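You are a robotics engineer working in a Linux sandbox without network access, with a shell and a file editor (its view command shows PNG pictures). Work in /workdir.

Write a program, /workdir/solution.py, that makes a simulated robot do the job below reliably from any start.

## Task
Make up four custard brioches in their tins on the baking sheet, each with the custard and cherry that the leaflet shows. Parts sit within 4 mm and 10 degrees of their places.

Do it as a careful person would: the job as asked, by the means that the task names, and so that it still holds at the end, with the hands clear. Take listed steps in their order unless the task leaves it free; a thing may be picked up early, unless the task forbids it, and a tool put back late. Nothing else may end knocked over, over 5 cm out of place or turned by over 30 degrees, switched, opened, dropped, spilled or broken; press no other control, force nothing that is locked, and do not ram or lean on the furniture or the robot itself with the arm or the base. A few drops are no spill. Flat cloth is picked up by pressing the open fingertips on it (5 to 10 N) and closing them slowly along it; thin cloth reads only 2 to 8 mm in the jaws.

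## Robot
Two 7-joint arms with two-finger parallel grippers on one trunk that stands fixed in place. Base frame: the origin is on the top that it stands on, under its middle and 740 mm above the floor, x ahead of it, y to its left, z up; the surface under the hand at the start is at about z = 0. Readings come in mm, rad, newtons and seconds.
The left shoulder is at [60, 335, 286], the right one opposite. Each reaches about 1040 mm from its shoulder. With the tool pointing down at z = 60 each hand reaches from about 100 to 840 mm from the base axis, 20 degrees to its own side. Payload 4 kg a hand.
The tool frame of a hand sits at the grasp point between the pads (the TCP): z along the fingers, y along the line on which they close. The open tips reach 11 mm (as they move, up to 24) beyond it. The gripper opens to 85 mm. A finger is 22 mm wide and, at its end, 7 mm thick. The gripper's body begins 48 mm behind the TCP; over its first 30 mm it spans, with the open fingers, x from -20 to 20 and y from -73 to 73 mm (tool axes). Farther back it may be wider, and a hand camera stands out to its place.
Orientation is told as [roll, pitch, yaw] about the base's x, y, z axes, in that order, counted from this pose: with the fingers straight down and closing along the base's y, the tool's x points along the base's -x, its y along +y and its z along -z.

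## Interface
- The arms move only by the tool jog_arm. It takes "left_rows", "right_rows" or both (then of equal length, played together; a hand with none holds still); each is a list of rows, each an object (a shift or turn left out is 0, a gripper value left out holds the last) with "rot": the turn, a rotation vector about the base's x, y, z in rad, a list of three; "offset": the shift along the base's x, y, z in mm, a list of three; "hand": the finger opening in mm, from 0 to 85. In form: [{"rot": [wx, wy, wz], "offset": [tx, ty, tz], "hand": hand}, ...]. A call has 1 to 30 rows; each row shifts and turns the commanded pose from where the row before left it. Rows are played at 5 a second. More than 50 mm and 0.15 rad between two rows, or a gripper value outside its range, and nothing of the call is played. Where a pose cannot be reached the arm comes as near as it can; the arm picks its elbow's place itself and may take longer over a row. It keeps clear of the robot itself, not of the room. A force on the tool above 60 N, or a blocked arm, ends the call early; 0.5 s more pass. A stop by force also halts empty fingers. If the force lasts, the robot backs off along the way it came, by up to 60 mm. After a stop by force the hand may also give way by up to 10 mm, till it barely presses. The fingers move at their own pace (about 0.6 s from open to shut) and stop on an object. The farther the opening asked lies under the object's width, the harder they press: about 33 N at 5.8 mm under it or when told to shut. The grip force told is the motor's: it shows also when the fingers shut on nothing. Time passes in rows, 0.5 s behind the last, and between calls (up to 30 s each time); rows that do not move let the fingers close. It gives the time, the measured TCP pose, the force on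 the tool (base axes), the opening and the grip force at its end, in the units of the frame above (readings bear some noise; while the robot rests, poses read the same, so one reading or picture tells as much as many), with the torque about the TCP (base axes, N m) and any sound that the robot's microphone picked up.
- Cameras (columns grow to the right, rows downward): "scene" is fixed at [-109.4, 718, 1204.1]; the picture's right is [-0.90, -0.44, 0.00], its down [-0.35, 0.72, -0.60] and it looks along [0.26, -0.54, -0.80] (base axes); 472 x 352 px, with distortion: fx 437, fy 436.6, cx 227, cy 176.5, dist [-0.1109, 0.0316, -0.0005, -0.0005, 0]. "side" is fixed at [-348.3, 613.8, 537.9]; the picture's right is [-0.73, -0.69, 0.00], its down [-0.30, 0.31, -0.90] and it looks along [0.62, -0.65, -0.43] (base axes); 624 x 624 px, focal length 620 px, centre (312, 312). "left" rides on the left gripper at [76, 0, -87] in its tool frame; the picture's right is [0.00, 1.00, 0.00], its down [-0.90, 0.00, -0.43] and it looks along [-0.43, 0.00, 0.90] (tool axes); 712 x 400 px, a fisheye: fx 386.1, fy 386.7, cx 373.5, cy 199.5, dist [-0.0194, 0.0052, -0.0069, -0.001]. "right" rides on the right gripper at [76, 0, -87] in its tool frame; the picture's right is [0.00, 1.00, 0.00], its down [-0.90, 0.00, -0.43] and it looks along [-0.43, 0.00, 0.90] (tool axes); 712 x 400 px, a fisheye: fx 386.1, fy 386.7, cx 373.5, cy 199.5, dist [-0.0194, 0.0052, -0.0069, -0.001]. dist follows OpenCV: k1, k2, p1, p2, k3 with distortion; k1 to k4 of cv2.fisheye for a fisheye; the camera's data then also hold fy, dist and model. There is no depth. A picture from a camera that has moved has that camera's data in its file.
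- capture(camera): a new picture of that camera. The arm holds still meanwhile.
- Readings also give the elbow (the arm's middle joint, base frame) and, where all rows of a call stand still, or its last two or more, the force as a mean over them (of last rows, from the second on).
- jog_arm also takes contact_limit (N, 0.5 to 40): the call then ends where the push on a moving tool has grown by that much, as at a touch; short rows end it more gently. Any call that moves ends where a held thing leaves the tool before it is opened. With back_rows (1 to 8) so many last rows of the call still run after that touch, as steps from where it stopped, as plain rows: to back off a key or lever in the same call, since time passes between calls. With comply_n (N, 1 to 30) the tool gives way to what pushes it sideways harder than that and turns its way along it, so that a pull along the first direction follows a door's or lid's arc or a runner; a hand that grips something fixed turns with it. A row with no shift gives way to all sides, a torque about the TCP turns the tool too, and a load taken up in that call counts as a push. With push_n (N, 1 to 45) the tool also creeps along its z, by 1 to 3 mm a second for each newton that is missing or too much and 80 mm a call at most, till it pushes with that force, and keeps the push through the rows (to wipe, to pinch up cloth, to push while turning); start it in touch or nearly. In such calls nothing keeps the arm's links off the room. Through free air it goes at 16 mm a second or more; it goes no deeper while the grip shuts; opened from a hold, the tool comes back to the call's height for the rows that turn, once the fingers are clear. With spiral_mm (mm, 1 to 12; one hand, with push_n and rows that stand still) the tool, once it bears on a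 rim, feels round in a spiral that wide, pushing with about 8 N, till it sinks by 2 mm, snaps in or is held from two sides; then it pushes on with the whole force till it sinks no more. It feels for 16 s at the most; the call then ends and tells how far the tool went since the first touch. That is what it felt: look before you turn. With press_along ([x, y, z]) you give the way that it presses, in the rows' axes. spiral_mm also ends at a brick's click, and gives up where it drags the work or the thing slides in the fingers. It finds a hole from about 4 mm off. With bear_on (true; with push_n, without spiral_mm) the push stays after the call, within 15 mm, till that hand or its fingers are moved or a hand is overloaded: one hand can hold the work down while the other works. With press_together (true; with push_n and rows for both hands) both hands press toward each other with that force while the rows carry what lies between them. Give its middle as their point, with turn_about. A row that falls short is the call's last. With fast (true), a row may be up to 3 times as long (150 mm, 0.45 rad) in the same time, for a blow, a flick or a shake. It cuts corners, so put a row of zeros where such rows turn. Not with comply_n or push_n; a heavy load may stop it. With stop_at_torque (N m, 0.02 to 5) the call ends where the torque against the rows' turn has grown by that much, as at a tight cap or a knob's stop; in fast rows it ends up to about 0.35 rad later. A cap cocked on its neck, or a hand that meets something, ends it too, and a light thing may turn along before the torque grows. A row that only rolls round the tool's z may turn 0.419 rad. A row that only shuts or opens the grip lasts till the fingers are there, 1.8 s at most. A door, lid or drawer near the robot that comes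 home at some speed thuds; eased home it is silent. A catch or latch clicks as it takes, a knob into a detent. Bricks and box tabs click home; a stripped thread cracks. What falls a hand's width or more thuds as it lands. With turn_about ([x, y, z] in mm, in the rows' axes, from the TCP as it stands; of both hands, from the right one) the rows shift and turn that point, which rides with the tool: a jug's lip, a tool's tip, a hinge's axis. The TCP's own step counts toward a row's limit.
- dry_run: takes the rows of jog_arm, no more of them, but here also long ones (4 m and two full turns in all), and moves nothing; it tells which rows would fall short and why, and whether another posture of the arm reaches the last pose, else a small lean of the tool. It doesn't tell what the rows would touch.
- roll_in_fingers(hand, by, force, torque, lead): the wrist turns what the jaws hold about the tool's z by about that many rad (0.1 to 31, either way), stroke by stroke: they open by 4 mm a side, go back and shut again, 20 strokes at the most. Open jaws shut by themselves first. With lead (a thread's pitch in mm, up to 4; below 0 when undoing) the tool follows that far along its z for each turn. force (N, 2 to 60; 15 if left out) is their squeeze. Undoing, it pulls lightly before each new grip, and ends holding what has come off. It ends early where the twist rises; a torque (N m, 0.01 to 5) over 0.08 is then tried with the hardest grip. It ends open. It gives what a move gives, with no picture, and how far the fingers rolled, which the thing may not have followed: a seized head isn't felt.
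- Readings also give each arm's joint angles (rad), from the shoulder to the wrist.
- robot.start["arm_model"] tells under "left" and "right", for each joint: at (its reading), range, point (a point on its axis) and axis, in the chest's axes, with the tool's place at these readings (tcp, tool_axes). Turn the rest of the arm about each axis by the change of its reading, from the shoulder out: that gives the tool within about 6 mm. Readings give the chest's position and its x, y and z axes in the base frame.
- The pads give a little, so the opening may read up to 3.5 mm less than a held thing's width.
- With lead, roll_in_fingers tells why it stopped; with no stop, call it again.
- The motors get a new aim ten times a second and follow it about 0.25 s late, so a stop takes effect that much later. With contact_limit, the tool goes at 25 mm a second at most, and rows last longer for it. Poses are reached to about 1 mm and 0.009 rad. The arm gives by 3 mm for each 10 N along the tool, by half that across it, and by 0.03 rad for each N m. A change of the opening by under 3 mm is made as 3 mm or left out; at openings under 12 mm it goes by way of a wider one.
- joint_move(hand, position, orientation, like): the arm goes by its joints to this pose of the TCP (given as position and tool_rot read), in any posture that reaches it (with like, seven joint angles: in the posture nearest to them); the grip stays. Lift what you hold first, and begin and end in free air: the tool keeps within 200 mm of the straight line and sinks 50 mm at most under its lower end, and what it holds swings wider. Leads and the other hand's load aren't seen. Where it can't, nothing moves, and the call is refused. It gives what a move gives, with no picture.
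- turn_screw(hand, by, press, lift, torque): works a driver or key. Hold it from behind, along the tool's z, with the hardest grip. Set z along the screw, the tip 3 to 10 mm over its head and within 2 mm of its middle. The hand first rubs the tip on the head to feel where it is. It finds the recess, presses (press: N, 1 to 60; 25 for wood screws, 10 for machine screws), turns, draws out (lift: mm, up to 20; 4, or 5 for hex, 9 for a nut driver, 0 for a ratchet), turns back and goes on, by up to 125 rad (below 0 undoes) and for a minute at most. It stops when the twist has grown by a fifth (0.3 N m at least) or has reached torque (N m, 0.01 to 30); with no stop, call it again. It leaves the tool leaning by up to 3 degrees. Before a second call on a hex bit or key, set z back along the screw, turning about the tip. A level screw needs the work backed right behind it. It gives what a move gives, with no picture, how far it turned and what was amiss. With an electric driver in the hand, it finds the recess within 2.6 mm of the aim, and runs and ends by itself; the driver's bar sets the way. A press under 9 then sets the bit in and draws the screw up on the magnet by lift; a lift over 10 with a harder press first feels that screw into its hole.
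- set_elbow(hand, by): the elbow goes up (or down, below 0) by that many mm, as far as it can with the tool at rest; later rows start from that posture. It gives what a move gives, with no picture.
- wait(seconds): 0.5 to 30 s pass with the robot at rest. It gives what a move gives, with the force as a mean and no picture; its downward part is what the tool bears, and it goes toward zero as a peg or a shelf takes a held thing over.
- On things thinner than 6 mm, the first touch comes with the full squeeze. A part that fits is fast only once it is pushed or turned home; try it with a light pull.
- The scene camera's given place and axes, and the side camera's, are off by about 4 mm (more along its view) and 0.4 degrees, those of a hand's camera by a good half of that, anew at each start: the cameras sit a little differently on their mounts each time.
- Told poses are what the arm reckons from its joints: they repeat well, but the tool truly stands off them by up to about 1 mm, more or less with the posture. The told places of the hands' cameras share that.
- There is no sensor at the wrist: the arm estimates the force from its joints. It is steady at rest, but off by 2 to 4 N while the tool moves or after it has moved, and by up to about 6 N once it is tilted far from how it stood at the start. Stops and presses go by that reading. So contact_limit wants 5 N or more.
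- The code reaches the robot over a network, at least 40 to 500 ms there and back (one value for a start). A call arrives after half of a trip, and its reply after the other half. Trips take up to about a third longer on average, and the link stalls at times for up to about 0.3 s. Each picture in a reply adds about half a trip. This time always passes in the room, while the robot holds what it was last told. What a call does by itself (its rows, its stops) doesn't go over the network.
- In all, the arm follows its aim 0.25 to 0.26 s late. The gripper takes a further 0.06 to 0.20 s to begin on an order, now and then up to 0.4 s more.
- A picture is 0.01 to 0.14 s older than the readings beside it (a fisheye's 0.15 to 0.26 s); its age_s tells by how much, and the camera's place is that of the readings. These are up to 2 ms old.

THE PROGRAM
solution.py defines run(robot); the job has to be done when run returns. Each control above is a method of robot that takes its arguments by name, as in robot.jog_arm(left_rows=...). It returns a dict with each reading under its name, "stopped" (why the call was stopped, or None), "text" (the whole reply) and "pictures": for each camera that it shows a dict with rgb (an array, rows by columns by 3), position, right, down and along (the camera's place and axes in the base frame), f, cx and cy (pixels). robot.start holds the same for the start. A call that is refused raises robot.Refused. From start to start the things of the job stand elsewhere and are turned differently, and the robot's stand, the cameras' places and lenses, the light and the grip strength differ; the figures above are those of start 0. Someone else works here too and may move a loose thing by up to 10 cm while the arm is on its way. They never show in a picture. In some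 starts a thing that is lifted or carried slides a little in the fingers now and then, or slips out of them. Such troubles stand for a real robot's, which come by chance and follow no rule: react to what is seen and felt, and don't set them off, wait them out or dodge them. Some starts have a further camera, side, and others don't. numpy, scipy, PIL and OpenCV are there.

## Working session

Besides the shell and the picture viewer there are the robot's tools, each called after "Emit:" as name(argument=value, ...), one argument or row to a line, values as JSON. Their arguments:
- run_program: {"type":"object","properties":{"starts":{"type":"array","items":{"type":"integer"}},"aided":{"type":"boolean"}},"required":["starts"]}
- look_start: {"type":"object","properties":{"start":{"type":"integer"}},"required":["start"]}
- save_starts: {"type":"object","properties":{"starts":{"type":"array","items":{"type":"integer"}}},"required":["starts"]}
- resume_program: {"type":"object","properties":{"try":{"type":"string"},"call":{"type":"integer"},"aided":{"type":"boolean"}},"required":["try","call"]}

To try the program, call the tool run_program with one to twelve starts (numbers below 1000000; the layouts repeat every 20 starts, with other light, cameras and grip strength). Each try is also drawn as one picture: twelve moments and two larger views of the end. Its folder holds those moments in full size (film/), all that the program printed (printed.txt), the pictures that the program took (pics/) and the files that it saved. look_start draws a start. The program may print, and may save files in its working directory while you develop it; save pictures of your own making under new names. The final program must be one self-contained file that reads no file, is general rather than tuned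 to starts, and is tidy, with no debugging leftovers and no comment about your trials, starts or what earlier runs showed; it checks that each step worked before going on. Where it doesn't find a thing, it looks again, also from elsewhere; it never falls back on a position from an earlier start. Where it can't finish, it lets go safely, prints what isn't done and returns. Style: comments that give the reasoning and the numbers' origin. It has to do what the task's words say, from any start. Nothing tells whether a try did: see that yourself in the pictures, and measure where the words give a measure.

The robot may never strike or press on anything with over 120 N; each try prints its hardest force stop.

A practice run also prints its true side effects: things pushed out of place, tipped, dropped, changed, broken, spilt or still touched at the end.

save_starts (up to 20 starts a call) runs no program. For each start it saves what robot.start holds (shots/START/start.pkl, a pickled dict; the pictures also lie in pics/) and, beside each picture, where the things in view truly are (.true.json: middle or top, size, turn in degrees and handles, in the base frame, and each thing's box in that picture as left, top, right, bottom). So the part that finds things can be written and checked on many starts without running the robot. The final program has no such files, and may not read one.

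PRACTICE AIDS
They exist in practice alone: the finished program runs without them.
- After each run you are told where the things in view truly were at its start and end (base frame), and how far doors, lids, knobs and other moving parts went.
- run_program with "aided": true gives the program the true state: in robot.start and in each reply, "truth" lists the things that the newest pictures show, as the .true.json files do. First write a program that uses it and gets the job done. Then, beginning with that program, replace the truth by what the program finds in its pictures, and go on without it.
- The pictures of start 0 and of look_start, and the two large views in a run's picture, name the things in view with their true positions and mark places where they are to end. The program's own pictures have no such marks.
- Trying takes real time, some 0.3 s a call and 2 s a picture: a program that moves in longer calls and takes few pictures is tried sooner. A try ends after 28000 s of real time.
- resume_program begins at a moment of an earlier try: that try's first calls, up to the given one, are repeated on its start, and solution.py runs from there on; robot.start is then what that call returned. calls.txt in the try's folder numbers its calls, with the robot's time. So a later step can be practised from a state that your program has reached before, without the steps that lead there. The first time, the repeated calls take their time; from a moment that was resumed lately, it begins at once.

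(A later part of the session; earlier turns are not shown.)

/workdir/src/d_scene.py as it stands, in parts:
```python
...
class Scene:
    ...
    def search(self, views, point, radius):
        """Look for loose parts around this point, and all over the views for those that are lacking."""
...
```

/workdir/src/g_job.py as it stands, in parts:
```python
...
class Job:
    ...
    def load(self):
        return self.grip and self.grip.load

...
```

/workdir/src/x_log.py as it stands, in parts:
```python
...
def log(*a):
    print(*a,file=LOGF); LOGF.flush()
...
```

```bash
cd /workdir && sed -n '62,92p;123,165p;217,375p' runs/018_start201/log.txt | cut -c1-260
```

```text
#103 t180 advance 3
 #103 t180 take black tin@[521.8, 236.5, 20.9] t64 az-5 s0.65 black tin@[281.3, -142.8, 29.0] t0 az0 s0.00 True
  #103 t180 examine black tin@[521.8, 236.5, 20.9] t64 az-5 s0.65
   #103 t180 park
    refresh -> black tin@[522.4, 235.6, 20.6] t65 az-4 s0.52 [true err [0.4, -0.4, 0.6] tilt 65] lacking {}
   examine -> black tin@[522.4, 235.6, 20.6] t65 az-4 s0.52 [true err [0.4, -0.4, 0.6] tilt 65]
   refresh -> black tin@[521.8, 236.0, 21.0] t65 az-5 s0.73 [true err [-0.2, -0.0, 1.0] tilt 65] lacking {}
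  #118 t204 close_on black tin@[521.8, 236.0, 21.0] t65 az-5 s0.73 left [535.04, 234.68, 33.69, -0.1, 0.3] o82 c3.1
    firmness -> w56.0 f20.15
    measure_load -> load [8.8, 0.0, 16.1] [-0.75, -0.0, -0.66] seen [11.0, -2.1, 17.3] [-0.69, 0.02, -0.73] s0.52 w56.0 f20.2 [true err [-0.3, -0.1, 1.0] tilt 65]
   close_on -> w56.0 f20.5
 #125 t215 leave 3 False
   measure_load -> load [8.8, 0.0, 16.1] [-0.75, -0.0, -0.66] seen [11.0, -2.1, 17.3] [-0.69, 0.02, -0.73] s0.52 w56.0 f20.4 [true err [0.1, -0.2, 0.9] tilt 22]
   refresh ->  lacking {}
   measure_load -> load [5.7, 1.5, 15.6] [-0.75, -0.0, -0.66] seen [7.9, -0.6, 16.8] [-0.75, 0.0, -0.66] s0.40 w56.0 f20.2 [true err [-0.1, 2.3, 2.6] tilt 22]
   refresh ->  lacking {}
  #134 t222 set_down left [439.17, 305.49, 47.33, 1.05, -0.45] o82 c2.7
   set_down -> miss [-0.37, -0.59, -0.43, -0.01, -0.0]
#140 t233 advance 3
 #140 t233 take black tin@[438.7, 307.7, 24.5] t0 az0 s0.73 black tin@[281.3, -142.8, 29.0] t0 az0 s0.00 True
   refresh -> black tin@[436.1, 299.5, 24.5] t0 az-169 s0.69 [true err [1.1, -0.5, -0.5] tilt 0] lacking {}
  #145 t240 close_on black tin@[436.1, 299.5, 24.5] t0 az-169 s0.69 left [436.14, 299.46, 47.62, 0.0, 0.0] o82 c0.2
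    firmness -> w56.0 f19.90
    measure_load -> load [-0.9, 0.0, 23.9] [0.01, -0.0, -1.0] seen [-2.0, -0.2, 25.4] [0.04, -0.02, -1.0] s0.80 w56.0 f20.0 [true err [0.1, 0.3, -0.5] tilt 0]
   close_on -> w56.0 f20.5
 #154 t253 leave 3 True
   measure_load -> load [-0.9, 0.7, 23.6] [0.01, -0.0, -1.0] seen [-2.0, 0.5, 25.1] [0.05, -0.01, -1.0] s0.75 w56.0 f20.0 [true err [0.4, -0.3, -0.5] tilt 0]
   refit_sheet -> 0.70 [332.1, -93.8] -1.2
  #159 t258 set_down left [280.27, -143.41, 53.16, 0.0, 0.01] o82 c0.0
   set_down -> miss [-0.97, -0.29, 0.24, 0.0, -0.0]
   check_top -> True black tin n1 off [-0.7, -0.7] s0.68 tilt 1.2 s0.69 [true err [0.3, -0.5, -0.0] tilt 0]
#220 t342 advance 2
 #220 t342 take dough ball@[317.1, 307.7, 32.0] t0 az-103 s0.80 dough ball@[381.1, -44.5, 38.5] t0 az0 s0.00 True
   refresh -> dough ball@[318.6, 307.0, 32.0] t0 az-157 s0.74 [true err [1.6, 0.0, -0.0] tilt 0] lacking {}
  #225 t352 close_on dough ball@[318.6, 307.0, 32.0] t0 az-157 s0.74 right [317.3, 304.78, 56.49, 1.05, -0.15] o74 c0.8
    firmness -> w48.1 f0.78
    measure_load -> load [1.2, 0.0, 25.1] [-0.15, 0.0, -0.99] seen [1.5, -1.4, 25.0] [-0.15, -0.0, -0.99] s0.68 w48.1 f0.4 [true err [-0.1, -0.2, -0.0] tilt 0]
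   close_on -> w48.1 f1.0
 #234 t364 leave 2 True
   measure_load -> load [1.4, 1.0, 25.0] [-0.15, 0.0, -0.99] seen [1.7, -0.4, 24.9] [-0.15, -0.0, -0.99] s0.66 w48.1 f0.8 [true err [-0.0, 0.6, -0.3] tilt 0]
   refit_sheet -> 0.93 [329.9, -93.9] -1.0
   check_top -> True black tin n1 off [2.9, -1.4] s0.67 tilt 0.9 s0.68 [true err [1.6, -0.2, -0.0] tilt 0]
  #239 t368 set_down right [381.2, -47.74, 65.46, 0.52, -0.15] o74 c0.3
   set_down -> miss [0.1, -0.26, -0.46, 0.0, -0.0]
   check_top -> False dough ball n1 off [3.1, -2.3] s0.77 tilt 0.2 s0.77 [true err [0.9, -0.1, -0.5] tilt 0]
  !! SETBACK the dough ball doesn't sit right
#246 t379 recover 3
 #246 t379 check_sheet
   refit_sheet -> 0.87 [331.8, -94.3] -1.1
   check_top -> True dough ball n3 off [-0.0, 0.2] s0.84 tilt 0.9 s0.84 [true err [0.7, -0.2, -0.5] tilt 0]
   check_top -> True dough ball n3 off [0.2, 0.1] s0.85 tilt 0.5 s0.85 [true err [1.0, -0.1, -0.5] tilt 0]
   check_top -> True dough ball n3 off [1.1, -1.9] s0.87 tilt 0.6 s0.88 [true err [0.8, -0.1, -0.5] tilt 0]
   check_top -> True black tin n3 off [-0.2, -0.3] s0.80 tilt 0.2 s0.80 [true err [0.6, -0.7, -0.0] tilt 0]
   refresh -> vanilla custard@[488.7, -64.5, 23.0] t0 az146 s0.87 [true err [0.7, 0.5, -0.0] tilt 0]; red cherry@[282.5, -273.1, 20.3] t0 az-104 s0.91 [true err [-0.5, -0.1, -0.7] tilt 0]; silver tin@[510.0, -29.5, 20.4] t36 az-3 s0.60 [true err [130.0, 116.5,
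#255 t387 advance 3
 #255 t387 take dough ball@[312.2, -471.8, 32.0] t0 az90 s0.87 dough ball@[280.8, -143.3, 38.5] t0 az0 s0.00 True
   refresh -> dough ball@[311.4, -471.0, 32.0] t0 az-35 s0.77 [true err [-0.6, 1.0, -0.0] tilt 0] lacking {'silver': -1}
  #261 t400 close_on dough ball@[311.4, -471.0, 32.0] t0 az-35 s0.77 right [313.58, -472.26, 56.49, -0.52, 0.15] o74 c0.6
    firmness -> w47.5 f0.83
    measure_load -> load [-0.4, 0.0, 24.2] [0.15, 0.0, -0.99] seen [-1.0, 0.0, 24.9] [0.14, 0.01, -0.99] s0.67 w47.5 f0.9 [true err [-0.4, 0.5, -0.0] tilt 1]
    firmness -> w47.5 f0.33
   close_on -> w47.5 f0.9
 #273 t416 leave 3 True
   firmness -> w47.5 f0.30
   measure_load -> load [-0.3, 0.1, 24.3] [0.15, 0.0, -0.99] seen [-0.9, 0.1, 25.1] [0.15, 0.01, -0.99] s0.68 w47.5 f0.1 [true err [-1.4, 0.9, -0.5] tilt 1]
   refit_sheet -> 0.85 [331.9, -93.4] -0.7
   check_top -> True black tin n1 off [-1.9, -0.3] s0.78 tilt 0.2 s0.79 [true err [-0.6, -0.0, -0.0] tilt 0]
  #281 t424 set_down right [283.27, -144.72, 65.6, -0.52, 0.15] o74 c0.4
    firmness -> w47.5 f0.20
    measure_load -> load [-0.3, -0.0, 24.2] [0.15, 0.0, -0.99] seen [-0.9, 0.0, 24.9] [0.14, 0.01, -0.99] s0.69 w47.5 f0.1 [true err [-1.2, 0.3, -0.2] tilt 1]
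    firmness -> w47.5 f0.45
   set_down -> miss [-0.67, -0.58, 0.8, 0.0, -0.0]
   check_top -> True dough ball n1 off [-2.0, -2.4] s0.78 tilt 0.8 s0.79 [true err [-0.7, -0.2, -0.5] tilt 0]
#295 t443 advance 0
#387 t569 advance 3
 #387 t569 take chocolate custard@[287.0, -584.0, 12.6] t89 az-84 s0.88 chocolate custard@[279.3, -142.3, 58.0] t0 az0 s0.00 True
  #387 t569 examine chocolate custard@[287.0, -584.0, 12.6] t89 az-84 s0.88
    refresh -> chocolate custard@[286.1, -583.3, 12.5] t89 az-84 s0.81 [true err [-0.9, 0.7, -0.5] tilt 90] lacking {}
   examine -> chocolate custard@[286.1, -583.2, 12.5] t89 az-85 s0.81 [true err [-0.9, 0.8, -0.5] tilt 90]
   refresh -> chocolate custard@[285.4, -582.3, 12.6] t90 az-83 s0.84 [true err [-1.6, 1.7, -0.4] tilt 90] lacking {}
  #402 t589 close_on chocolate custard@[285.4, -582.3, 12.6] t90 az-83 s0.84 right [287.5, -600.01, 27.41, -1.45, 0.75] o51 c5.3
    firmness -> w25.2 f0.38
    measure_load -> load [2.8, 0.0, 23.0] [-0.74, -0.0, -0.68] seen [2.3, -0.7, 23.6] [-0.72, 0.0, -0.69] s0.86 w25.2 f0.3 [true err [-0.3, 1.7, -0.4] tilt 90]
    firmness -> w25.2 f0.05
    measure_load -> load [2.8, 0.0, 23.0] [-0.74, -0.0, -0.68] seen [2.3, -0.7, 23.6] [-0.72, 0.0, -0.69] s0.86 w25.2 f0.0 [true err [1.1, 1.6, 61.1] tilt 90]
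   !! SETBACK the part has slipped out of the fingers
#414 t606 recover 3
  refresh -> chocolate custard@[284.3, -582.7, 12.5] t88 az-82 s0.84 [true err [-0.7, 1.3, -0.5] tilt 90] lacking {}
#423 t614 advance 3
 #423 t614 take chocolate custard@[284.3, -582.7, 12.5] t88 az-82 s0.84 chocolate custard@[279.3, -142.3, 58.0] t0 az0 s0.00 True
  #423 t614 examine chocolate custard@[284.3, -582.7, 12.5] t88 az-82 s0.84
    refresh -> chocolate custard@[284.5, -582.6, 12.5] t88 az-82 s0.81 [true err [-0.5, 1.4, -0.5] tilt 90] lacking {}
   examine -> chocolate custard@[284.5, -582.6, 12.5] t89 az-82 s0.82 [true err [-0.5, 1.4, -0.5] tilt 90]
   refresh -> chocolate custard@[283.6, -582.9, 12.7] t90 az-82 s0.84 [true err [-1.4, 1.1, -0.3] tilt 90] lacking {}
  #438 t634 close_on chocolate custard@[283.6, -582.9, 12.7] t90 az-82 s0.84 right [285.85, -600.56, 27.47, -1.45, 0.75] o51 c5.3
    firmness -> w25.2 f0.33
    firmness -> w24.8 f1.15
    measure_load -> load [3.2, 0.0, 22.8] [-0.74, 0.01, -0.67] seen [2.8, -0.4, 24.1] [-0.72, -0.02, -0.69] s0.80 w24.8 f1.1 [true err [-0.7, 1.1, -0.3] tilt 90]
   close_on -> w24.8 f1.3
 #451 t654 leave 3 False
   firmness -> w24.8 f0.80
   measure_load -> load [3.4, -0.7, 24.2] [-0.74, 0.01, -0.67] seen [3.0, -1.1, 25.5] [-0.78, -0.03, -0.62] s0.70 w24.8 f1.3 [true err [-0.4, -0.1, -2.0] tilt 20]
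   refresh ->  lacking {}
  #459 t662 set_down right [309.37, -493.37, 49.85, -2.09, -0.48] o51 c2.9
   set_down -> miss [0.53, -0.63, -0.45, -0.0, -0.0]
#463 t672 advance 3
 #463 t672 take chocolate custard@[304.6, -500.1, 23.0] t0 az0 s0.84 chocolate custard@[279.3, -142.3, 58.0] t0 az0 s0.00 True
   refresh -> chocolate custard@[308.0, -496.7, 23.0] t0 az-147 s0.56 [true err [0.0, 0.3, -0.0] tilt 0] lacking {}
   dimple -> chocolate custard 1.40
  #468 t682 close_on chocolate custard@[308.0, -496.7, 23.0] t0 az-147 s0.56 right [310.63, -498.2, 47.02, -0.52, 0.15] o51 c0.7
    firmness -> w24.8 f0.68
    measure_load -> load [-0.8, 0.0, 24.0] [0.15, -0.0, -0.99] seen [-0.8, -0.3, 24.1] [0.19, 0.09, -0.98] s0.58 w24.8 f0.5 [true err [-0.9, 0.4, -0.0] tilt 0]
   close_on -> w24.8 f0.8
 #476 t694 leave 3 True
   measure_load -> load [-0.9, -0.0, 23.3] [0.22, -0.08, -0.97] seen [-0.9, -0.3, 23.5] [0.26, 0.01, -0.97] s0.61 w24.8 f0.6 [true err [-0.5, 0.2, 0.7] tilt 0]
   refit_sheet -> 0.94 [330.7, -93.7] -1.1
   check_top -> False dough ball n1 off [3.2, -1.0] s0.79 tilt 2.0 s0.79 [true err [-0.1, 0.3, -0.5] tilt 0]
  !! SETBACK the seat for the chocolate custard isn't as it was
#480 t698 recover 3
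 #480 t698 leave 3 False
   measure_load -> load [-0.3, 0.4, 23.1] [0.22, -0.08, -0.97] seen [-0.3, 0.2, 23.3] [0.28, 0.04, -0.96] s0.52 w24.8 f0.6 [true err [0.3, 0.4, 0.8] tilt 4]
   refresh ->  lacking {}
   measure_load -> load [-0.3, 0.1, 22.3] [0.22, -0.08, -0.97] seen [-0.3, -0.2, 22.4] [0.24, 0.07, -0.97] s0.54 w24.8 f0.5 [true err [-0.1, -0.0, 1.1] tilt 4]
   refresh ->  lacking {}
   measure_load -> load [-0.2, 0.1, 22.6] [0.22, -0.08, -0.97] seen [-0.2, -0.2, 22.8] [0.25, 0.08, -0.97] s0.54 w24.8 f1.0 [true err [-0.8, -0.2, 1.8] tilt 4]
   refresh ->  lacking {}
  #493 t708 set_down right [431.86, -324.67, 46.55, -0.52, 0.22] o51 c0.4
   set_down -> miss [-0.16, 0.17, 0.15, 0.0, -0.0]
 #499 t720 check_sheet
   refit_sheet -> 0.90 [330.5, -93.6] -1.0
   check_top -> True vanilla custard n3 off [1.0, -0.4] s0.83 tilt 1.5 s0.83 [true err [-0.6, -0.1, -0.0] tilt 0]
   check_top -> True vanilla custard n3 off [-0.5, 0.2] s0.79 tilt 1.3 s0.78 [true err [-1.0, 0.7, 0.0] tilt 0]
   check_top -> True chocolate custard n3 off [0.6, -0.4] s0.49 tilt 1.7 s0.49 [true err [-1.0, 0.0, -0.0] tilt 0]
   check_top -> False dough ball n3 off [3.4, -0.7] s0.87 tilt 0.6 s0.88 [true err [-0.1, 0.6, -0.5] tilt 0]
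   check_top -> False dough ball n3 off [3.6, -0.7] s0.76 tilt 0.4 s0.78 [true err [0.2, 0.6, -0.5] tilt 0]
   check_top -> False black tin n3 off [2.2, -0.5] s0.00 tilt 2.3 s0.00 [true err [0.8, -0.2, -0.0] tilt 0]
   refresh -> red cherry@[282.5, -273.1, 20.3] t0 az-104 s0.91 [true err [-0.5, -0.1, -0.7] tilt 0]; dough ball@[283.0, -144.0, 36.5] t0 az51 s0.82 [true err [0.0, -0.0, -2.5] tilt 0] lacking {'black': 1}
 #517 t737 park
 #518 t744 survey
   refit_sheet -> 0.76 [331.0, -93.6] -1.0
  survey -> True
      dough ball@[283.4, -144.3, 36.5] t0 az121 s0.81
      chocolate custard@[427.8, -322.4, 23.0] t0 az11 s0.73
      red cherry@[282.6, -273.4, 20.3] t0 az-97 s0.92
      red cherry@[221.4, -337.4, 20.3] t0 az74 s0.89
      green cherry@[222.6, -272.4, 20.3] t0 az173 s0.93
      green cherry@[281.5, -338.4, 20.3] t0 az-41 s0.95
#543 t776 advance 3
 #543 t776 take dough ball@[283.4, -144.3, 36.5] t0 az121 s0.81 black tin@[280.1, -142.7, 29.0] t0 az0 s0.00 False
   refresh -> dough ball@[283.9, -144.0, 36.5] t0 az-6 s0.67 [true err [0.9, -0.0, -2.5] tilt 0] lacking {'black': 1}
  #549 t827 close_on dough ball@[283.9, -144.0, 36.5] t0 az-6 s0.67 right [285.98, -144.01, 58.03, 0.0, 0.15] o74 c0.8
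    firmness -> w56.0 f27.50
    measure_load -> load [-0.9, 0.0, 22.3] [0.15, -0.0, -0.99] seen [0.3, -0.4, 20.1] [0.15, -0.02, -0.99] s0.72 w56.0 f27.5 [true err [0.9, 0.2, -2.5] tilt 1]
   close_on -> w56.0 f33.4
 #557 t838 leave 3 False
   measure_load -> load [-0.5, -0.3, 22.9] [0.15, -0.0, -0.99] seen [0.7, -0.7, 20.7] [0.15, -0.02, -0.99] s0.73 w56.0 f34.0 [true err [0.2, 0.1, -3.0] tilt 2]
   refresh ->  lacking {'black': 1}
   #564 jog_arm STOP stopped in row 1 (right hand): the held thing left the tool; the commanded pose is now the measured one []
   firmness -> w47.5 f0.10
   firmness -> w47.5 f0.08
   measure_load -> load [-0.5, -0.3, 22.9] [0.15, -0.0, -0.99] seen [0.7, -0.7, 20.7] [0.15, -0.02, -0.99] s0.73 w47.5 f0.1 [true err [33.1, 13.5, 46.8] tilt 76]
  !! SETBACK the part has slipped out of the fingers
#571 t853 recover 3
  refresh -> black tin@[314.5, 267.8, 33.0] t63 az-129 s0.68 [true err [-0.5, -1.2, 0.0] tilt 64]; dough ball@[299.4, 100.7, 33.4] t65 az-153 s0.56 [true err [1.4, -0.3, -1.6] tilt 76] lacking {}
#580 t860 advance 3
 #580 t860 take black tin@[314.5, 267.8, 33.0] t63 az-129 s0.68 black tin@[280.1, -142.7, 29.0] t0 az0 s0.00 True
  #580 t860 examine black tin@[314.5, 267.8, 33.0] t63 az-129 s0.68
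    refresh -> black tin@[314.2, 270.6, 33.0] t64 az-129 s0.60 [true err [-0.8, 1.6, -0.0] tilt 64] lacking {}
   examine -> black tin@[314.2, 270.6, 33.0] t64 az-129 s0.60 [true err [-0.8, 1.6, -0.0] tilt 64]
   refresh -> black tin@[315.7, 267.9, 33.1] t63 az-129 s0.82 [true err [0.7, -1.1, 0.1] tilt 64] lacking {}
  #594 t884 close_on black tin@[315.7, 267.9, 33.1] t63 az-129 s0.82 right [307.27, 257.85, 46.16, 0.87, -0.3] o82 c2.7
    firmness -> w56.0 f20.93
    measure_load -> load [-8.0, 0.0, 17.1] [0.73, 0.01, -0.69] seen [-8.1, -1.0, 17.8] [0.73, -0.03, -0.69] s0.81 w56.0 f21.0 [true err [-0.1, -0.2, 1.1] tilt 65]
   close_on -> w56.0 f20.4
 #603 t897 leave 3 False
   measure_load -> load [-7.2, 1.2, 17.1] [0.73, 0.01, -0.69] seen [-7.4, 0.2, 17.8] [0.72, -0.02, -0.69] s0.78 w56.0 f20.2 [true err [0.9, 0.6, 1.2] tilt 12]
   refresh ->  lacking {}
   measure_load -> load [-7.1, 1.1, 16.6] [0.73, 0.01, -0.69] seen [-7.3, 0.0, 17.3] [0.72, -0.01, -0.69] s0.78 w56.0 f20.3 [true err [0.2, 0.8, 1.8] tilt 13]
   refresh ->  lacking {}
   measure_load -> load [-6.7, 1.4, 16.8] [0.73, 0.01, -0.69] seen [-6.9, 0.4, 17.5] [0.72, -0.01, -0.69] s0.78 w56.0 f20.6 [true err [0.6, 1.6, 2.0] tilt 13]
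   refresh ->  lacking {}
   measure_load -> load [-7.1, 1.1, 16.8] [0.73, 0.01, -0.69] seen [-7.3, 0.1, 17.5] [0.72, -0.01, -0.69] s0.77 w56.0 f20.3 [true err [0.4, 1.2, 1.7] tilt 12]
   refresh ->  lacking {}
   measure_load -> load [-6.8, 1.0, 17.2] [0.73, 0.01, -0.69] seen [-7.0, -0.1, 17.9] [0.73, -0.03, -0.69] s0.76 w56.0 f20.3 [true err [-0.4, 1.2, 0.9] tilt 24]
   refresh ->  lacking {}
  !! SETBACK the place for the black tin looks different each time
#623 t913 recover 3
 #623 t913 leave 3 False
   measure_load -> load [-7.3, 0.9, 18.1] [0.73, 0.01, -0.69] seen [-7.5, -0.1, 18.8] [0.71, -0.03, -0.7] s0.75 w56.0 f20.5 [true err [0.5, 1.1, -0.1] tilt 13]
   refresh ->  lacking {}
   measure_load -> load [-7.5, 1.2, 16.8] [0.73, 0.01, -0.69] seen [-7.7, 0.1, 17.5] [0.71, -0.02, -0.7] s0.73 w56.0 f20.0 [true err [0.2, 1.1, 1.0] tilt 24]
   refresh ->  lacking {}
  #632 t921 set_down right [434.66, 110.93, 49.21, -0.52, 0.41] o82 c2.2
   set_down -> miss [-0.36, -0.23, 0.49, 0.0, 0.0]
  refresh -> black tin@[440.2, 108.6, 24.5] t0 az90 s0.78 [true err [-0.8, 1.6, -0.5] tilt 0]; dough ball@[296.4, 102.1, 33.2] t64 az-151 s0.68 [true err [-1.6, 1.1, -1.8] tilt 76] lacking {}
#647 t940 advance 3
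 #647 t940 take black tin@[440.2, 108.6, 24.5] t0 az90 s0.78 black tin@[280.1, -142.7, 29.0] t0 az0 s0.00 True
   refresh -> black tin@[441.5, 106.7, 24.5] t0 az179 s0.73 [true err [0.5, -0.3, -0.5] tilt 0] lacking {}
  #652 t950 close_on black tin@[441.5, 106.7, 24.5] t0 az179 s0.73 right [443.19, 106.7, 47.5, 0.0, 0.15] o82 c0.4
    firmness -> w56.0 f20.27
    measure_load -> load [-1.6, 0.0, 23.0] [0.15, 0.0, -0.99] seen [-3.0, -0.4, 24.3] [0.19, 0.0, -0.98] s0.79 w56.0 f20.6 [true err [0.5, -0.3, -0.5] tilt 0]
   close_on -> w56.0 f19.8
 #659 t960 leave 3 True
   measure_load -> load [-1.4, 0.4, 22.5] [0.15, 0.0, -0.99] seen [-2.8, -0.0, 23.8] [0.19, -0.01, -0.98] s0.71 w56.0 f20.2 [true err [0.5, -0.1, 0.0] tilt 0]
   refit_sheet -> 0.67 [331.8, -93.6] -0.8
  #664 t964 set_down right [283.11, -143.29, 51.97, 0.0, 0.15] o82 c0.1
   set_down -> miss [0.69, 0.59, 0.43, 0.01, -0.0]
   check_top -> True black tin n1 off [0.6, -0.2] s0.67 tilt 1.4 s0.69 [true err [0.7, -0.1, -0.0] tilt 0]
#669 t972 advance 3
 #669 t972 take dough ball@[296.4, 102.1, 33.2] t64 az-151 s0.68 dough ball@[281.1, -142.9, 38.5] t0 az0 s0.00 True
  #669 t972 examine dough ball@[296.4, 102.1, 33.2] t64 az-151 s0.68
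    refresh -> dough ball@[298.9, 100.6, 34.2] t73 az-151 s0.71 [true err [0.9, -0.4, -0.8] tilt 75] lacking {}
   examine -> dough ball@[298.9, 100.6, 34.2] t73 az-151 s0.71 [true err [0.9, -0.4, -0.8] tilt 75]
   refresh -> dough ball@[299.9, 100.7, 34.1] t74 az-151 s0.79 [true err [1.9, -0.3, -0.9] tilt 75] lacking {}
  #683 t989 close_on dough ball@[299.9, 100.7, 34.1] t74 az-151 s0.79 right [288.1, 94.4, 48.83, 0.49, -0.45] o74 c4.0
    firmness -> w48.1 f0.05
    firmness -> w47.2 f0.95
    measure_load -> load [-5.6, 0.0, 18.8] [0.76, -0.0, -0.65] seen [-8.2, -0.3, 22.0] [0.63, -0.06, -0.77] s0.66 w47.2 f0.5 [true err [-2.1, -1.2, 1.1] tilt 65]
   close_on -> w47.2 f0.5
 #695 t1006 leave 3 False
   measure_load -> load [-3.7, -0.4, 21.5] [0.7, 0.12, -0.71] seen [-6.3, -0.7, 24.7] [0.57, 0.06, -0.82] s0.65 w47.2 f0.7 [true err [0.4, -0.0, 2.9] tilt 12]
   refresh ->  lacking {}
   measure_load -> load [-3.5, -0.3, 21.8] [0.7, 0.12, -0.71] seen [-6.1, -0.6, 25.0] [0.55, 0.07, -0.83] s0.68 w47.2 f0.7 [true err [0.3, -0.3, 2.9] tilt 7]
   refresh ->  lacking {}
   measure_load -> load [-3.6, -0.3, 21.6] [0.7, 0.12, -0.71] seen [-6.2, -0.6, 24.8] [0.54, 0.07, -0.84] s0.66 w47.2 f0.9 [true err [-0.1, -0.2, 2.9] tilt 7]
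   refresh ->  lacking {}
   measure_load -> load [-3.4, 0.0, 21.8] [0.7, 0.12, -0.71] seen [-6.1, -0.3, 25.0] [0.54, 0.07, -0.84] s0.68 w47.2 f1.0 [true err [0.9, -0.1, 2.6] tilt 7]
   refresh ->  lacking {}
   firmness -> w47.2 f0.80
   measure_load -> load [-3.5, -0.3, 21.6] [0.7, 0.12, -0.71] seen [-6.2, -0.6, 24.8] [0.54, 0.06, -0.84] s0.65 w47.2 f1.1 [true err [0.1, -0.4, 3.4] tilt 7]
   refresh ->  lacking {}
  !! SETBACK the place for the dough ball looks different each time
#718 t1025 recover 3
```

```bash
cd /workdir && cat > moves.py <<'E'
import pickle,sys,numpy as np
L=pickle.load(open(f'runs/{sys.argv[1]}/log.pkl','rb'))
pt=np.array(eval(sys.argv[2])); rad=float(sys.argv[3]) if len(sys.argv)>3 else 15
last=None
for e in L:
    T=[(t['name'][:12],t['centre'],t['tilt'],t.get('turn')) for t in (e['truth'] or []) if np.linalg.norm(np.array(t['centre'][:2])-pt)<rad]
    if T and T!=last: print(e['n'],e['tag'],T); last=T
E
python3 moves.py 018_start201 "[281,-143]" | head -30; python3 - <<'E'
import pickle
L=pickle.load(open('/workdir/runs/018_start201/log.pkl','rb'))
print(L[40]['truth'][0]); print([t for t in L[40]['truth'] if 'sheet' in t['name']])
E
```

```text
166 leave [('black fluted', [280.0, -143.0, 29.0], 0, None)]
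286 set_down [('black fluted', [280.0, -143.0, 29.0], 0, None), ('hollowed dou', [282.0, -143.0, 82.0], 1, None)]
295 leave [('black fluted', [279.0, -144.0, 29.0], 0, None), ('hollowed dou', [280.0, -145.0, 39.0], 0, None)]
298 take [('black fluted', [281.0, -143.0, 29.0], 0, None), ('hollowed dou', [283.0, -144.0, 39.0], 0, None)]
556 close_on [('black fluted', [281.0, -144.0, 29.0], 1, None), ('hollowed dou', [283.0, -144.0, 39.0], 1, None)]
669 leave [('black fluted', [281.0, -143.0, 29.0], 0, None)]
1132 leave [('black fluted', [281.0, -143.0, 29.0], 0, None), ('hollowed dou', [281.0, -143.0, 39.0], 0, None)]
1157 leave [('black fluted', [281.0, -143.0, 29.0], 0, None), ('hollowed dou', [281.0, -143.0, 39.0], 0, None), ('set chocolat', [282.0, -142.0, 58.0], 0, None)]
{'name': 'ringed baking sheet', 'centre': [331.0, -94.0, 19.0], 'size': [220.0, 220.0, 13.0], 'yaw': -91.0, 'tilt': 0, 'foot_top_z': [12.0, 25.0]}
[{'name': 'ringed baking sheet', 'centre': [331.0, -94.0, 19.0], 'size': [220.0, 220.0, 13.0], 'yaw': -91.0, 'tilt': 0, 'foot_top_z': [12.0, 25.0]}]
```

```bash
cd /workdir && for s in 202 203 204 205 240; do echo == $s; grep -n -E -B7 "SETBACK" runs/018_start$s/log.txt | cut -c1-230 | grep -v "^--" | head -42; done
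```

```text
== 202
66-  #109 t138 close_on black tin@[238.2, 85.7, 24.5] t0 az-167 s0.65 right [238.21, 85.72, 47.62, 0.0, 0.0] o82 c0.2
67-    firmness -> w57.6 f17.43
68-    measure_load -> load [0.0, 0.0, 23.3] [-0.0, 0.0, -1.0] seen [-0.1, 0.0, 23.5] [0.04, -0.01, -1.0] s0.69 w57.6 f18.0 [true err [1.2, 0.8, -0.5] tilt 0]
69-   #116 jog_arm STOP stopped in row 5 (right hand): the held thing left the tool; the commanded pose is now the measured one []
70-    firmness -> w53.6 f0.12
71-    firmness -> w53.6 f0.08
72-    measure_load -> load [0.0, 0.0, 23.3] [-0.0, 0.0, -1.0] seen [-0.1, 0.0, 23.5] [0.04, -0.01, -1.0] s0.69 w53.6 f0.0 [true err [1.2, -1.3, 49.9] tilt 0]
73:   !! SETBACK the part has slipped out of the fingers
137-    firmness -> w47.6 f0.40
138-    firmness -> w47.6 f0.05
139-    firmness -> w47.6 f0.05
140-    firmness -> w46.8 f0.53
141-    measure_load -> load [0.3, 0.0, 24.1] [0.0, -0.0, -1.0] seen [0.5, -0.1, 23.6] [0.01, -0.01, -1.0] s0.70 w46.8 f0.6 [true err [0.8, -0.6, -0.0] tilt 0]
142-    firmness -> w46.4 f0.10
143-    measure_load -> load [0.3, 0.0, 24.1] [0.0, -0.0, -1.0] seen [0.5, -0.1, 23.6] [0.01, -0.01, -1.0] s0.70 w46.4 f0.1 [true err [1.6, -1.7, 50.1] tilt 0]
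144:   !! SETBACK the part has slipped out of the fingers
150-  #284 t329 close_on dough ball@[302.4, -546.3, 32.0] t0 az158 s0.78 right [302.42, -546.34, 56.69, -0.79, 0.0] o74 c0.3
151-    firmness -> w47.6 f0.82
152-    measure_load -> load [-0.3, 0.0, 23.8] [0.0, 0.0, -1.0] seen [-0.6, 0.0, 24.0] [0.01, -0.01, -1.0] s0.73 w47.6 f0.7 [true err [0.3, -0.5, -0.0] tilt 0]
153-   close_on -> w47.6 f0.9
154- #293 t339 leave 2 True
155-   firmness -> w47.2 f0.08
156-   measure_load -> load [-0.3, 0.0, 23.8] [0.0, 0.0, -1.0] seen [-0.6, 0.0, 24.0] [0.01, -0.01, -1.0] s0.73 w47.2 f0.0 [true err [15.6, 26.7, 44.4] tilt 64]
157:  !! SETBACK the part has slipped out of the fingers
172-  #323 t369 close_on dough ball@[414.0, -97.6, 37.7] t63 az-86 s0.89 right [414.81, -111.73, 56.57, -1.51, 0.45] o74 c3.8
173-    firmness -> w47.6 f0.40
174-    firmness -> w47.6 f0.42
175-    firmness -> w46.8 f0.55
176-    measure_load -> load [4.1, 0.0, 23.6] [-0.61, -0.0, -0.79] seen [4.4, -0.2, 24.3] [-0.61, 0.03, -0.79] s0.88 w46.8 f0.6 [true err [0.6, -1.5, 0.7] tilt 64]
177-    firmness -> w46.8 f0.10
178-    measure_load -> load [4.1, 0.0, 23.6] [-0.61, -0.0, -0.79] seen [4.4, -0.2, 24.3] [-0.61, 0.03, -0.79] s0.88 w46.8 f0.1 [true err [1.0, 0.6, 45.8] tilt 65]
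179:   !! SETBACK the part has slipped out of the fingers
== 203
96-  #173 t221 park
97-   refresh -> dough ball@[208.3, 260.4, 32.0] t0 az-176 s0.75 [true err [1.3, -0.6, -0.0] tilt 0] lacking {}
98-  #180 t235 close_on dough ball@[208.3, 260.4, 32.0] t0 az-176 s0.75 right [208.32, 260.4, 56.69, 0.52, 0.0] o74 c0.3
99-    firmness -> w47.6 f0.68
100-    measure_load -> load [0.3, 0.0, 25.1] [0.0, 0.01, -1.0] seen [0.8, -0.8, 24.8] [0.0, 0.01, -1.0] s0.70 w47.6 f0.8 [true err [1.1, -0.2, 0.0] tilt 0]
101-    firmness -> w47.1 f0.03
102-    measure_load -> load [0.3, 0.0, 25.1] [0.0, 0.01, -1.0] seen [0.8, -0.8, 24.8] [0.0, 0.01, -1.0] s0.70 w47.1 f0.0 [true err [-0.8, -0.3, 49.4] tilt 0]
103:   !! SETBACK the part has slipped out of the fingers
122-  #245 t301 set_down right [296.2, 149.26, 64.28, 0.52, 0.01] o74 c0.1
123-    firmness -> w46.0 f0.40
124-   set_down -> miss [-0.3, 0.14, 0.22, 0.01, -0.0]
125-   check_top -> True dough ball n1 off [0.2, -1.2] s0.75 tilt 0.5 s0.77 [true err [1.8, -0.6, -0.5] tilt 0]
126-#254 t311 advance 1
127- #254 t311 take dough ball@[465.4, -148.0, 32.0] t0 az100 s0.70 dough ball@[397.3, 50.4, 38.5] t0 az0 s0.00 True
128-   refresh -> chocolate custard@[455.2, -211.9, 23.0] t0 az20 s0.65 [true err [1.2, -0.9, -0.0] tilt 0]; dough ball@[449.4, -98.3, 32.0] t0 az106 s0.76 [true err [0.4, -1.3, 0.0] tilt 0] lacking {}
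129:  !! SETBACK the dough ball isn't where it was
== 204
87-  #147 t177 set_down left [266.11, -120.33, 52.22, 0.0, 0.0] o82 c0.0
88-   set_down -> miss [-0.31, 0.53, -0.62, -0.0, -0.0]
89-   check_top -> True black tin n1 off [-0.3, 0.5] s0.60 tilt 2.4 s0.62 [true err [-0.2, -0.1, -0.0] tilt 0]
90-#152 t184 advance 0
91- #152 t184 take dough ball@[198.6, 306.3, 32.0] t0 az138 s0.78 dough ball@[264.2, -20.6, 38.5] t0 az0 s0.00 True
92-  #152 t184 park
93-   refresh -> dough ball@[190.6, 230.5, 32.0] t0 az-22 s0.75 [true err [2.6, 14.5, -0.0] tilt 0] lacking {}
94:  !! SETBACK the dough ball isn't where it was
150-    firmness -> w47.6 f0.25
151-    firmness -> w47.6 f0.05
152-    firmness -> w46.8 f0.38
153-    firmness -> w46.8 f0.75
154-    measure_load -> load [-1.3, 0.0, 24.4] [0.15, 0.0, -0.99] seen [-1.4, -0.0, 25.4] [0.15, 0.01, -0.99] s0.68 w46.8 f0.7 [true err [0.2, -0.2, -0.0] tilt 0]
155-    firmness -> w46.4 f0.03
156-    measure_load -> load [-1.3, 0.0, 24.4] [0.15, 0.0, -0.99] seen [-1.4, -0.0, 25.4] [0.15, 0.01, -0.99] s0.68 w46.4 f0.0 [true err [-1.8, -0.1, 50.3] tilt 0]
157:   !! SETBACK the part has slipped out of the fingers
164-    firmness -> w47.2 f0.05
165-    firmness -> w47.2 f0.05
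166-    firmness -> w47.2 f0.05
167-    firmness -> w46.8 f0.75
168-    measure_load -> load [-1.4, 0.0, 24.7] [0.15, 0.0, -0.99] seen [-1.7, 0.2, 25.8] [0.14, 0.01, -0.99] s0.68 w46.8 f0.9 [true err [0.1, -0.7, -0.0] tilt 0]
169-    firmness -> w46.4 f0.10
170-    measure_load -> load [-1.4, 0.0, 24.7] [0.15, 0.0, -0.99] seen [-1.7, 0.2, 25.8] [0.14, 0.01, -0.99] s0.68 w46.4 f0.1 [true err [-6.8, 0.7, 49.9] tilt 0]
171:   !! SETBACK the part has slipped out of the fingers
== 205
93-   refresh ->  lacking {}
94-   firmness -> w46.8 f0.55
95-   measure_load -> load [-1.5, 0.6, 22.1] [0.3, 0.0, -0.96] seen [-2.4, -0.3, 25.5] [0.31, -0.0, -0.95] s0.63 w46.8 f0.7 [true err [0.4, 1.1, 3.2] tilt 2]
96-   refresh ->  lacking {}
97-   firmness -> w46.8 f0.73
98-   measure_load -> load [-1.5, 0.4, 22.1] [0.3, 0.0, -0.96] seen [-2.4, -0.5, 25.5] [0.32, 0.02, -0.95] s0.63 w46.8 f1.2 [true err [-0.2, 0.9, 3.2] tilt 2]
99-   refresh ->  lacking {}
100:  !! SETBACK the place for the dough ball looks different each time
== 240
70-    measure_load -> load [2.2, 0.0, 23.4] [-0.15, -0.0, -0.99] seen [1.2, 0.0, 25.3] [-0.13, 0.02, -0.99] s0.65 w57.3 f20.5 [true err [1.2, 0.9, -0.5] tilt 0]
71-   close_on -> w57.3 f21.1
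72- #127 t164 leave 2 True
73-   #130 jog_arm STOP stopped in row 9 (right hand): the held thing left the tool; the commanded pose is now the measured one []
74-   firmness -> w53.1 f0.08
75-   firmness -> w53.1 f0.05
76-   measure_load -> load [2.2, 0.0, 23.4] [-0.15, -0.0, -0.99] seen [1.2, 0.0, 25.3] [-0.13, 0.02, -0.99] s0.65 w53.1 f0.1 [true err [-1.5, -1.9, 43.0] tilt 11]
77:  !! SETBACK the part has slipped out of the fingers
```

```bash
cd /workdir && sed -n '284,300p' runs/018_start201/calls.txt | cut -c1-400; ls runs/018_start201; python3 - <<'E'
import pickle,numpy as np
L=pickle.load(open('/workdir/runs/018_start201/log.pkl','rb'))
for e in L:
    if 280<e['n']<305: print(e['n'],e['cam'],e['r']['right_position'],e['r']['right_tool_rot'],e['r']['right_grip_width'],e['r']['time_s'])
E
```

```text
284 429.5 s wait
285 430.8 s wait
286 431.1 s capture
287 432.6 s jog_arm
288 433.8 s jog_arm
289 436.4 s jog_arm
290 437.7 s wait
291 439.1 s wait
292 440.4 s wait
293 441.8 s jog_arm
294 443.0 s jog_arm
295 443.3 s capture
296 444.3 s dry_run
297 447.5 s jog_arm
298 447.9 s capture
299 449.4 s dry_run
300 450.6 s jog_arm
calls.txt
film
film.png
log.pkl
log.txt
pics
printed.txt
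solution.py
286 right [283.7, -144.5, 105.8] [0.004, 0.155, -0.531] 47.5 430.8
295 right [282.3, -145.4, 77.8] [0.005, 0.154, -0.522] 75.6 443.0
298 right [489.0, -64.1, 75.0] [-0.002, 0.004, 0.785] 51.7 447.5
302 right [489.3, -64.7, 82.1] [0.002, -0.002, 0.522] 51.7 452.2
```

```bash
cd /workdir && cat > grips.py <<'E'
import re,sys,glob
pre=sys.argv[1]; what=sys.argv[2]
for f in sorted(glob.glob(f'runs/{pre}*/log.txt')):
    L=open(f).read().split('\n')
    for i,l in enumerate(L):
        if 'close_on' in l and what in l.split('@')[0] and '#' in l:
            j=i+1; fs=[]
            while j<len(L) and ('firmness' in L[j] or 'STOP' in L[j]): fs.append(L[j].split('->')[-1].strip() if 'firmness' in L[j] else 'STOP'); j+=1
            out='?'; later=[]
            while j<len(L):
                if 'SETBACK' in L[j]: out=L[j].split('SETBACK')[1]; break
                if 'set_down ->' in L[j]: out='ok'; break
                if 'firmness' in L[j]: later.append(L[j].split('f')[-1])
                if 'STOP' in L[j]: later.append('STOP')
                j+=1
            m=re.search(r' t(\d+) az.*(left|right) \[(.*?)\]',l)
            print(f.split('/')[1][9:],'tilt',m.group(1),'p',m.group(3).split(',')[-1],fs,'|',later,out)
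E
python3 grips.py 018 dough; python3 grips.py 018 custard; python3 grips.py 018 cherry
```

```text
201 tilt 0 p  0.0 ['w47.2 f0.70'] | ['0.40'] ok
201 tilt 0 p  0.0 ['w46.1 f1.45'] | [] ok
201 tilt 0 p  -0.15 ['w48.1 f0.78'] | [] ok
201 tilt 0 p  0.15 ['w47.5 f0.83'] | ['0.33', '0.30', '0.20', '0.45'] ok
201 tilt 0 p  0.15 ['w56.0 f27.50'] | ['STOP', '0.10', '0.08']  the part has slipped out of the fingers
201 tilt 74 p  -0.45 ['w48.1 f0.05', 'w47.2 f0.95'] | ['0.80']  the place for the dough ball looks different each time
201 tilt 64 p  0.6 ['w47.5 f0.38', 'w47.2 f0.10', 'w47.2 f0.08', 'w46.8 f0.90'] | [] ok
201 tilt 0 p  0.0 ['w47.5 f0.05', 'w46.8 f1.00'] | [] ok
202 tilt 0 p  0.0 ['w47.6 f0.68'] | ['0.38'] ok
202 tilt 0 p  0.15 ['w47.6 f0.90'] | [] ok
202 tilt 0 p  0.0 ['w47.6 f0.40', 'w47.6 f0.05', 'w47.6 f0.05', 'w46.8 f0.53'] | ['0.10']  the part has slipped out of the fingers
202 tilt 0 p  0.0 ['w47.6 f0.82'] | ['0.08']  the part has slipped out of the fingers
202 tilt 63 p  0.45 ['w47.6 f0.40', 'w47.6 f0.42', 'w46.8 f0.55'] | ['0.10']  the part has slipped out of the fingers
202 tilt 64 p  0.45 ['w47.2 f0.03', 'w47.2 f0.05', 'w47.2 f0.03', 'w46.8 f0.85'] | ['0.50'] ok
202 tilt 0 p  0.0 ['w47.6 f0.20', 'w47.6 f0.08', 'w46.8 f0.72'] | ['0.40'] ok
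202 tilt 63 p  0.6 ['w47.2 f0.05', 'w47.2 f0.03', 'w47.2 f0.10', 'w46.8 f0.93'] | [] ok
202 tilt 0 p  0.0 ['w47.6 f0.10', 'w47.6 f0.00', 'w46.8 f0.68'] | [] ok
203 tilt 0 p  0.0 ['w47.6 f0.68'] | ['0.03']  the part has slipped out of the fingers
203 tilt 0 p  0.0 ['w47.1 f0.17', 'w47.1 f0.08', 'w47.1 f0.03', 'w46.7 f0.45', 'w46.0 f0.78'] | ['0.45', '0.40'] ok
203 tilt 0 p  0.0 ['w47.1 f0.60'] | ['0.43', '0.43', '0.38'] ok
203 tilt 0 p  0.15 ['w47.1 f0.68'] | [] ok
203 tilt 0 p  0.0 ['w47.6 f0.73'] | ['0.45', '0.38'] ok
204 tilt 0 p  0.0 ['w47.2 f0.33', 'w47.2 f0.08', 'w47.2 f0.03', 'w46.8 f1.10'] | [] ok
204 tilt 0 p  0.0 ['w46.0 f1.48'] | [] ok
204 tilt 0 p  0.0 ['w47.2 f0.60'] | ['0.35', '0.40'] ok
204 tilt 0 p  0.15 ['w47.6 f0.33', 'w47.6 f0.25', 'w47.6 f0.05', 'w46.8 f0.38', 'w46.8 f0.75'] | ['0.03']  the part has slipped out of the fingers
204 tilt 0 p  0.15 ['w47.2 f0.05', 'w47.2 f0.05', 'w47.2 f0.05', 'w46.8 f0.75'] | ['0.10']  the part has slipped out of the fingers
204 tilt 0 p  0.15 ['w47.2 f0.15', 'w47.2 f0.05', 'w47.2 f0.08', 'w46.8 f1.15'] | [] ok
205 tilt 0 p  0.3 ['w47.2 f0.23', 'w47.6 f0.17', 'w47.6 f0.12', 'w46.8 f0.55'] | ['0.55', '0.50', '0.55', '0.73']  the place for the dough ball looks different each time
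205 tilt 0 p  0.0 ['w47.2 f0.28', 'w47.2 f0.08', 'w47.2 f0.08', 'w46.8 f0.33', 'w46.8 f0.98'] | [] ok
205 tilt 0 p  0.0 ['STOP', 'w47.6 f0.78'] | ['0.47', '0.60', '0.62'] ok
205 tilt 0 p  0.15 ['w46.0 f1.73'] | [] ok
205 tilt 0 p  0.0 ['w46.0 f1.52'] | [] ok
240 tilt 0 p  0.0 ['w47.7 f0.40', 'w47.7 f0.55'] | ['0.40', '0.43'] ok
240 tilt 0 p  0.15 ['w45.9 f1.82'] | [] ok
240 tilt 0 p  0.0 ['w47.1 f0.05', 'w47.7 f0.10', 'w47.7 f0.08', 'w46.8 f0.60'] | [] ok
240 tilt 0 p  0.0 ['w47.1 f1.07'] | ['0.45'] ok
201 tilt 0 p  0.0 ['w25.6 f0.55'] | ['0.50', '0.42'] ok
201 tilt 0 p  0.3 ['w24.8 f1.20'] | [] ok
201 tilt 0 p  0.0 ['w25.2 f0.62'] | ['0.73', '0.43', '0.32'] ok
201 tilt 90 p  0.75 ['w25.2 f0.38'] | ['0.05']  the part has slipped out of the fingers
201 tilt 90 p  0.75 ['w25.2 f0.33', 'w24.8 f1.15'] | ['0.80'] ok
201 tilt 0 p  0.15 ['w24.8 f0.68'] | []  the seat for the chocolate custard isn't as it was
201 tilt 0 p  0.0 ['w25.2 f0.68'] | [] ok
202 tilt 0 p  0.0 ['w25.2 f0.85'] | [] ok
202 tilt 0 p  0.0 ['w25.2 f1.00'] | [] ok
202 tilt 0 p  0.0 ['w25.6 f0.65'] | ['0.28'] ok
202 tilt 0 p  0.15 ['w25.6 f0.28', 'w24.8 f0.80'] | [] ok
203 tilt 0 p  0.0 ['w24.8 f0.93'] | [] ok
203 tilt 0 p  0.0 ['w25.3 f0.50'] | [] ok
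203 tilt 0 p  0.0 ['w25.3 f0.05', 'w24.8 f0.85'] | [] ok
203 tilt 0 p  0.0 ['w25.5 f0.20', 'w25.3 f0.95'] | ['0.35'] ok
204 tilt 0 p  0.0 ['w25.2 f0.50'] | ['0.70'] ok
204 tilt 0 p  -0.15 ['w25.2 f0.65'] | ['0.57', '0.80'] ok
204 tilt 0 p  0.0 ['w25.2 f0.48'] | ['0.60', '0.55'] ok
204 tilt 90 p  0.75 ['w25.2 f0.50'] | ['0.42', '0.47'] ok
204 tilt 0 p  0.0 ['w25.6 f0.23', 'w24.8 f0.75'] | [] ok
205 tilt 0 p  0.0 ['w25.2 f0.78'] | [] ok
205 tilt 0 p  0.15 ['w25.2 f0.55'] | [] ok
205 tilt 0 p  0.0 ['w25.6 f0.58'] | ['0.60'] ok
205 tilt 0 p  0.15 ['w25.6 f0.60'] | ['0.20'] ok
240 tilt 0 p  0.0 ['w25.2 f0.62'] | ['0.62'] ok
240 tilt 0 p  0.0 ['w25.5 f0.45'] | ['0.47'] ok
240 tilt 0 p  0.0 ['w25.5 f0.50'] | ['0.55', '0.35', '0.60'] ok
240 tilt 0 p  0.0 ['w24.9 f0.82'] | [] ok
201 tilt 0 p  0.0 ['w18.4 f0.50'] | ['0.38', '0.50'] ok
201 tilt 0 p  -0.15 ['w18.4 f0.23', 'w18.4 f0.05', 'w18.0 f1.55'] | [] ok
201 tilt 0 p  0.0 ['w18.0 f1.02'] | [] ok
201 tilt 0 p  -0.15 ['w18.0 f0.25', 'w18.4 f0.45'] | ['0.35', '0.28'] ok
202 tilt 0 p  0.0 ['w18.5 f1.27'] | [] ok
202 tilt 0 p  -0.15 ['w18.5 f0.42'] | ['0.35'] ok
202 tilt 0 p  0.0 ['w18.5 f0.60'] | ['0.12', '0.33', '0.50', '0.30'] ok
202 tilt 0 p  -0.15 ['w18.5 f0.08', 'w17.9 f1.20'] | [] ok
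203 tilt 0 p  0.0 ['w18.4 f0.70'] | ['0.72'] ok
203 tilt 0 p  0.0 ['w18.4 f0.50'] | ['0.25', '0.47', '0.38'] ok
203 tilt 0 p  0.0 ['w18.4 f0.30', 'w18.4 f1.18'] | [] ok
203 tilt 0 p  0.0 ['w18.4 f0.33', 'w17.9 f1.32'] | [] ok
204 tilt 0 p  0.0 ['w18.5 f0.20', 'w17.9 f1.38'] | [] ok
204 tilt 0 p  -0.15 ['w18.5 f1.02'] | ['0.82'] ok
204 tilt 0 p  0.0 ['w18.5 f0.45'] | ['0.50', '0.15', '0.35'] ok
204 tilt 0 p  -0.15 ['w18.5 f0.12', 'w17.9 f1.25'] | [] ok
205 tilt 0 p  0.0 ['w18.4 f0.12', 'w18.0 f1.65'] | [] ok
205 tilt 0 p  0.0 ['w18.4 f0.93'] | [] ok
205 tilt 0 p  0.0 ['w18.4 f0.28', 'w18.4 f0.30', 'w18.0 f1.68'] | [] ok
205 tilt 0 p  0.0 ['w18.4 f1.00'] | [] ok
240 tilt 0 p  0.15 ['w18.3 f1.57'] | [] ok
240 tilt 0 p  -0.15 ['w18.3 f0.23', 'w18.0 f1.60'] | [] ok
240 tilt 0 p  0.0 ['w18.3 f1.32'] | [] ok
240 tilt 0 p  0.15 ['w18.9 f1.02'] | ['0.82'] ok
```

```bash
cd /workdir && cat src/x_grip10.py; for s in 240 280 340; do echo == $s; grep -i dough runs/017_start$s/log.txt | cut -c1-170 | head -45; done
```

```text
def run(robot):
    b=Bot(robot); out=open('log.txt','w')
    def P_(*a,**k): print(*a,file=out,flush=True,**k)
    T=[t for t in b.truth if t['tilt']<5 and ('dough' in t['name'] or 'choc' in t['name']) and t['centre'][0]>200]
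    b.both(PARK['left'],PARK['right'])
    rng=np.random.default_rng(int(abs(robot.start['pictures']['scene']['position'][0])*1000)%9973)
    b.say=lambda *a: P_('<%s>'%str(b.r['stopped'])[:12],end='')
    def J(w):
        t0=b.r['time_s']; b.r=r=robot.jog_arm(**{h+'_rows':[{'hand':float(w)},{}]}); d=r['time_s']-t0
        return '%.1f'%r[h+'_grip_width']+('S' if r['stopped'] else '')+('(%.1f)'%d if d>1.75 else '')
    def near(t,p): return min([u for u in b.truth if u['name']==t['name']],key=lambda u:np.linalg.norm(np.subtract(u['centre'],p)))
    def go(ways,**k):
        for _ in range(4):
            if b.go(h,ways,**k): break
            b.pose[h][3]=b.r[h+'_tool_rot'][2]; ways=ways[-1:]
    for t in T:
        x,y,z=t['centre']; dough='dough' in t['name']; op=72 if dough else 44; gz=57.3 if dough else 47.3
        yaw=0; h='left' if y>0 else 'right'
        def P(dz,dy=0): return [x-dy*np.sin(yaw),y+dy*np.cos(yaw),gz+dz,yaw,0]
        if not reach_ok(h,P(0)): continue
        go([[*b.pose[h][:2],160,0,0],P(110),P(45)],hand=op,settle=1); b.cap(h,'hover')
        P_(t['name'][4:10])
        for rep,ask in enumerate([47.7,47.7,47.2,47.2,46.7,46.7,46.2,46.2,45.7,45.7,45.2,45.2] if dough else [25.6,25.6,25.3,25.3,25,25,24.7,24.7,24.7,24.7]):
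            u=near(t,(x,y,z))
            if rep==0 or np.linalg.norm(np.subtract(u['centre'],(x,y,z)))>1.5: x,y,z=u['centre']
            if u['tilt']>5: P_('tipped'); break
            yaw=rng.uniform(-1.2,0.1)*(1 if h=='right' else -1); dy=rng.uniform(-.6,.6)
            go([P(45)]); go([P(0,dy)],step=15);b.trim(h)
            s=J(ask); F=[b.r[h+'_grip_force']]
            for _ in range(3): b.r=robot.wait(seconds=0.5); F.append(b.r[h+'_grip_force'])
            P_(' ',ask,s,'f%.2f'%np.mean(F),end=' ')
            b.pose[h][:3],b.R[h]=b.meas(h)
            go([P(20,dy)],step=15); q=P(20,dy); q[2]+=60; q[3]+=0.3*(-1 if h=='right' else 1); go([q,P(20,dy),q,P(20,dy)],step=40)
            b.cap(h,'top'); v=near(t,(x,y,z+20)); dz=v['centre'][2]-z-20
            P_('dz%d'%dz,'t%d'%v['tilt'] if v['tilt']>1 else '',end=';')
            if dz>-15: go([P(0.7-min(dz,0),dy)],step=10,contact_limit=7)
            J(op); go([P(45,dy)],step=15); b.cap(h,'hover')
        P_()
        go([P(100),[x,y,160,0,0],PARK[h]])
== 240
== 280
== 340
```

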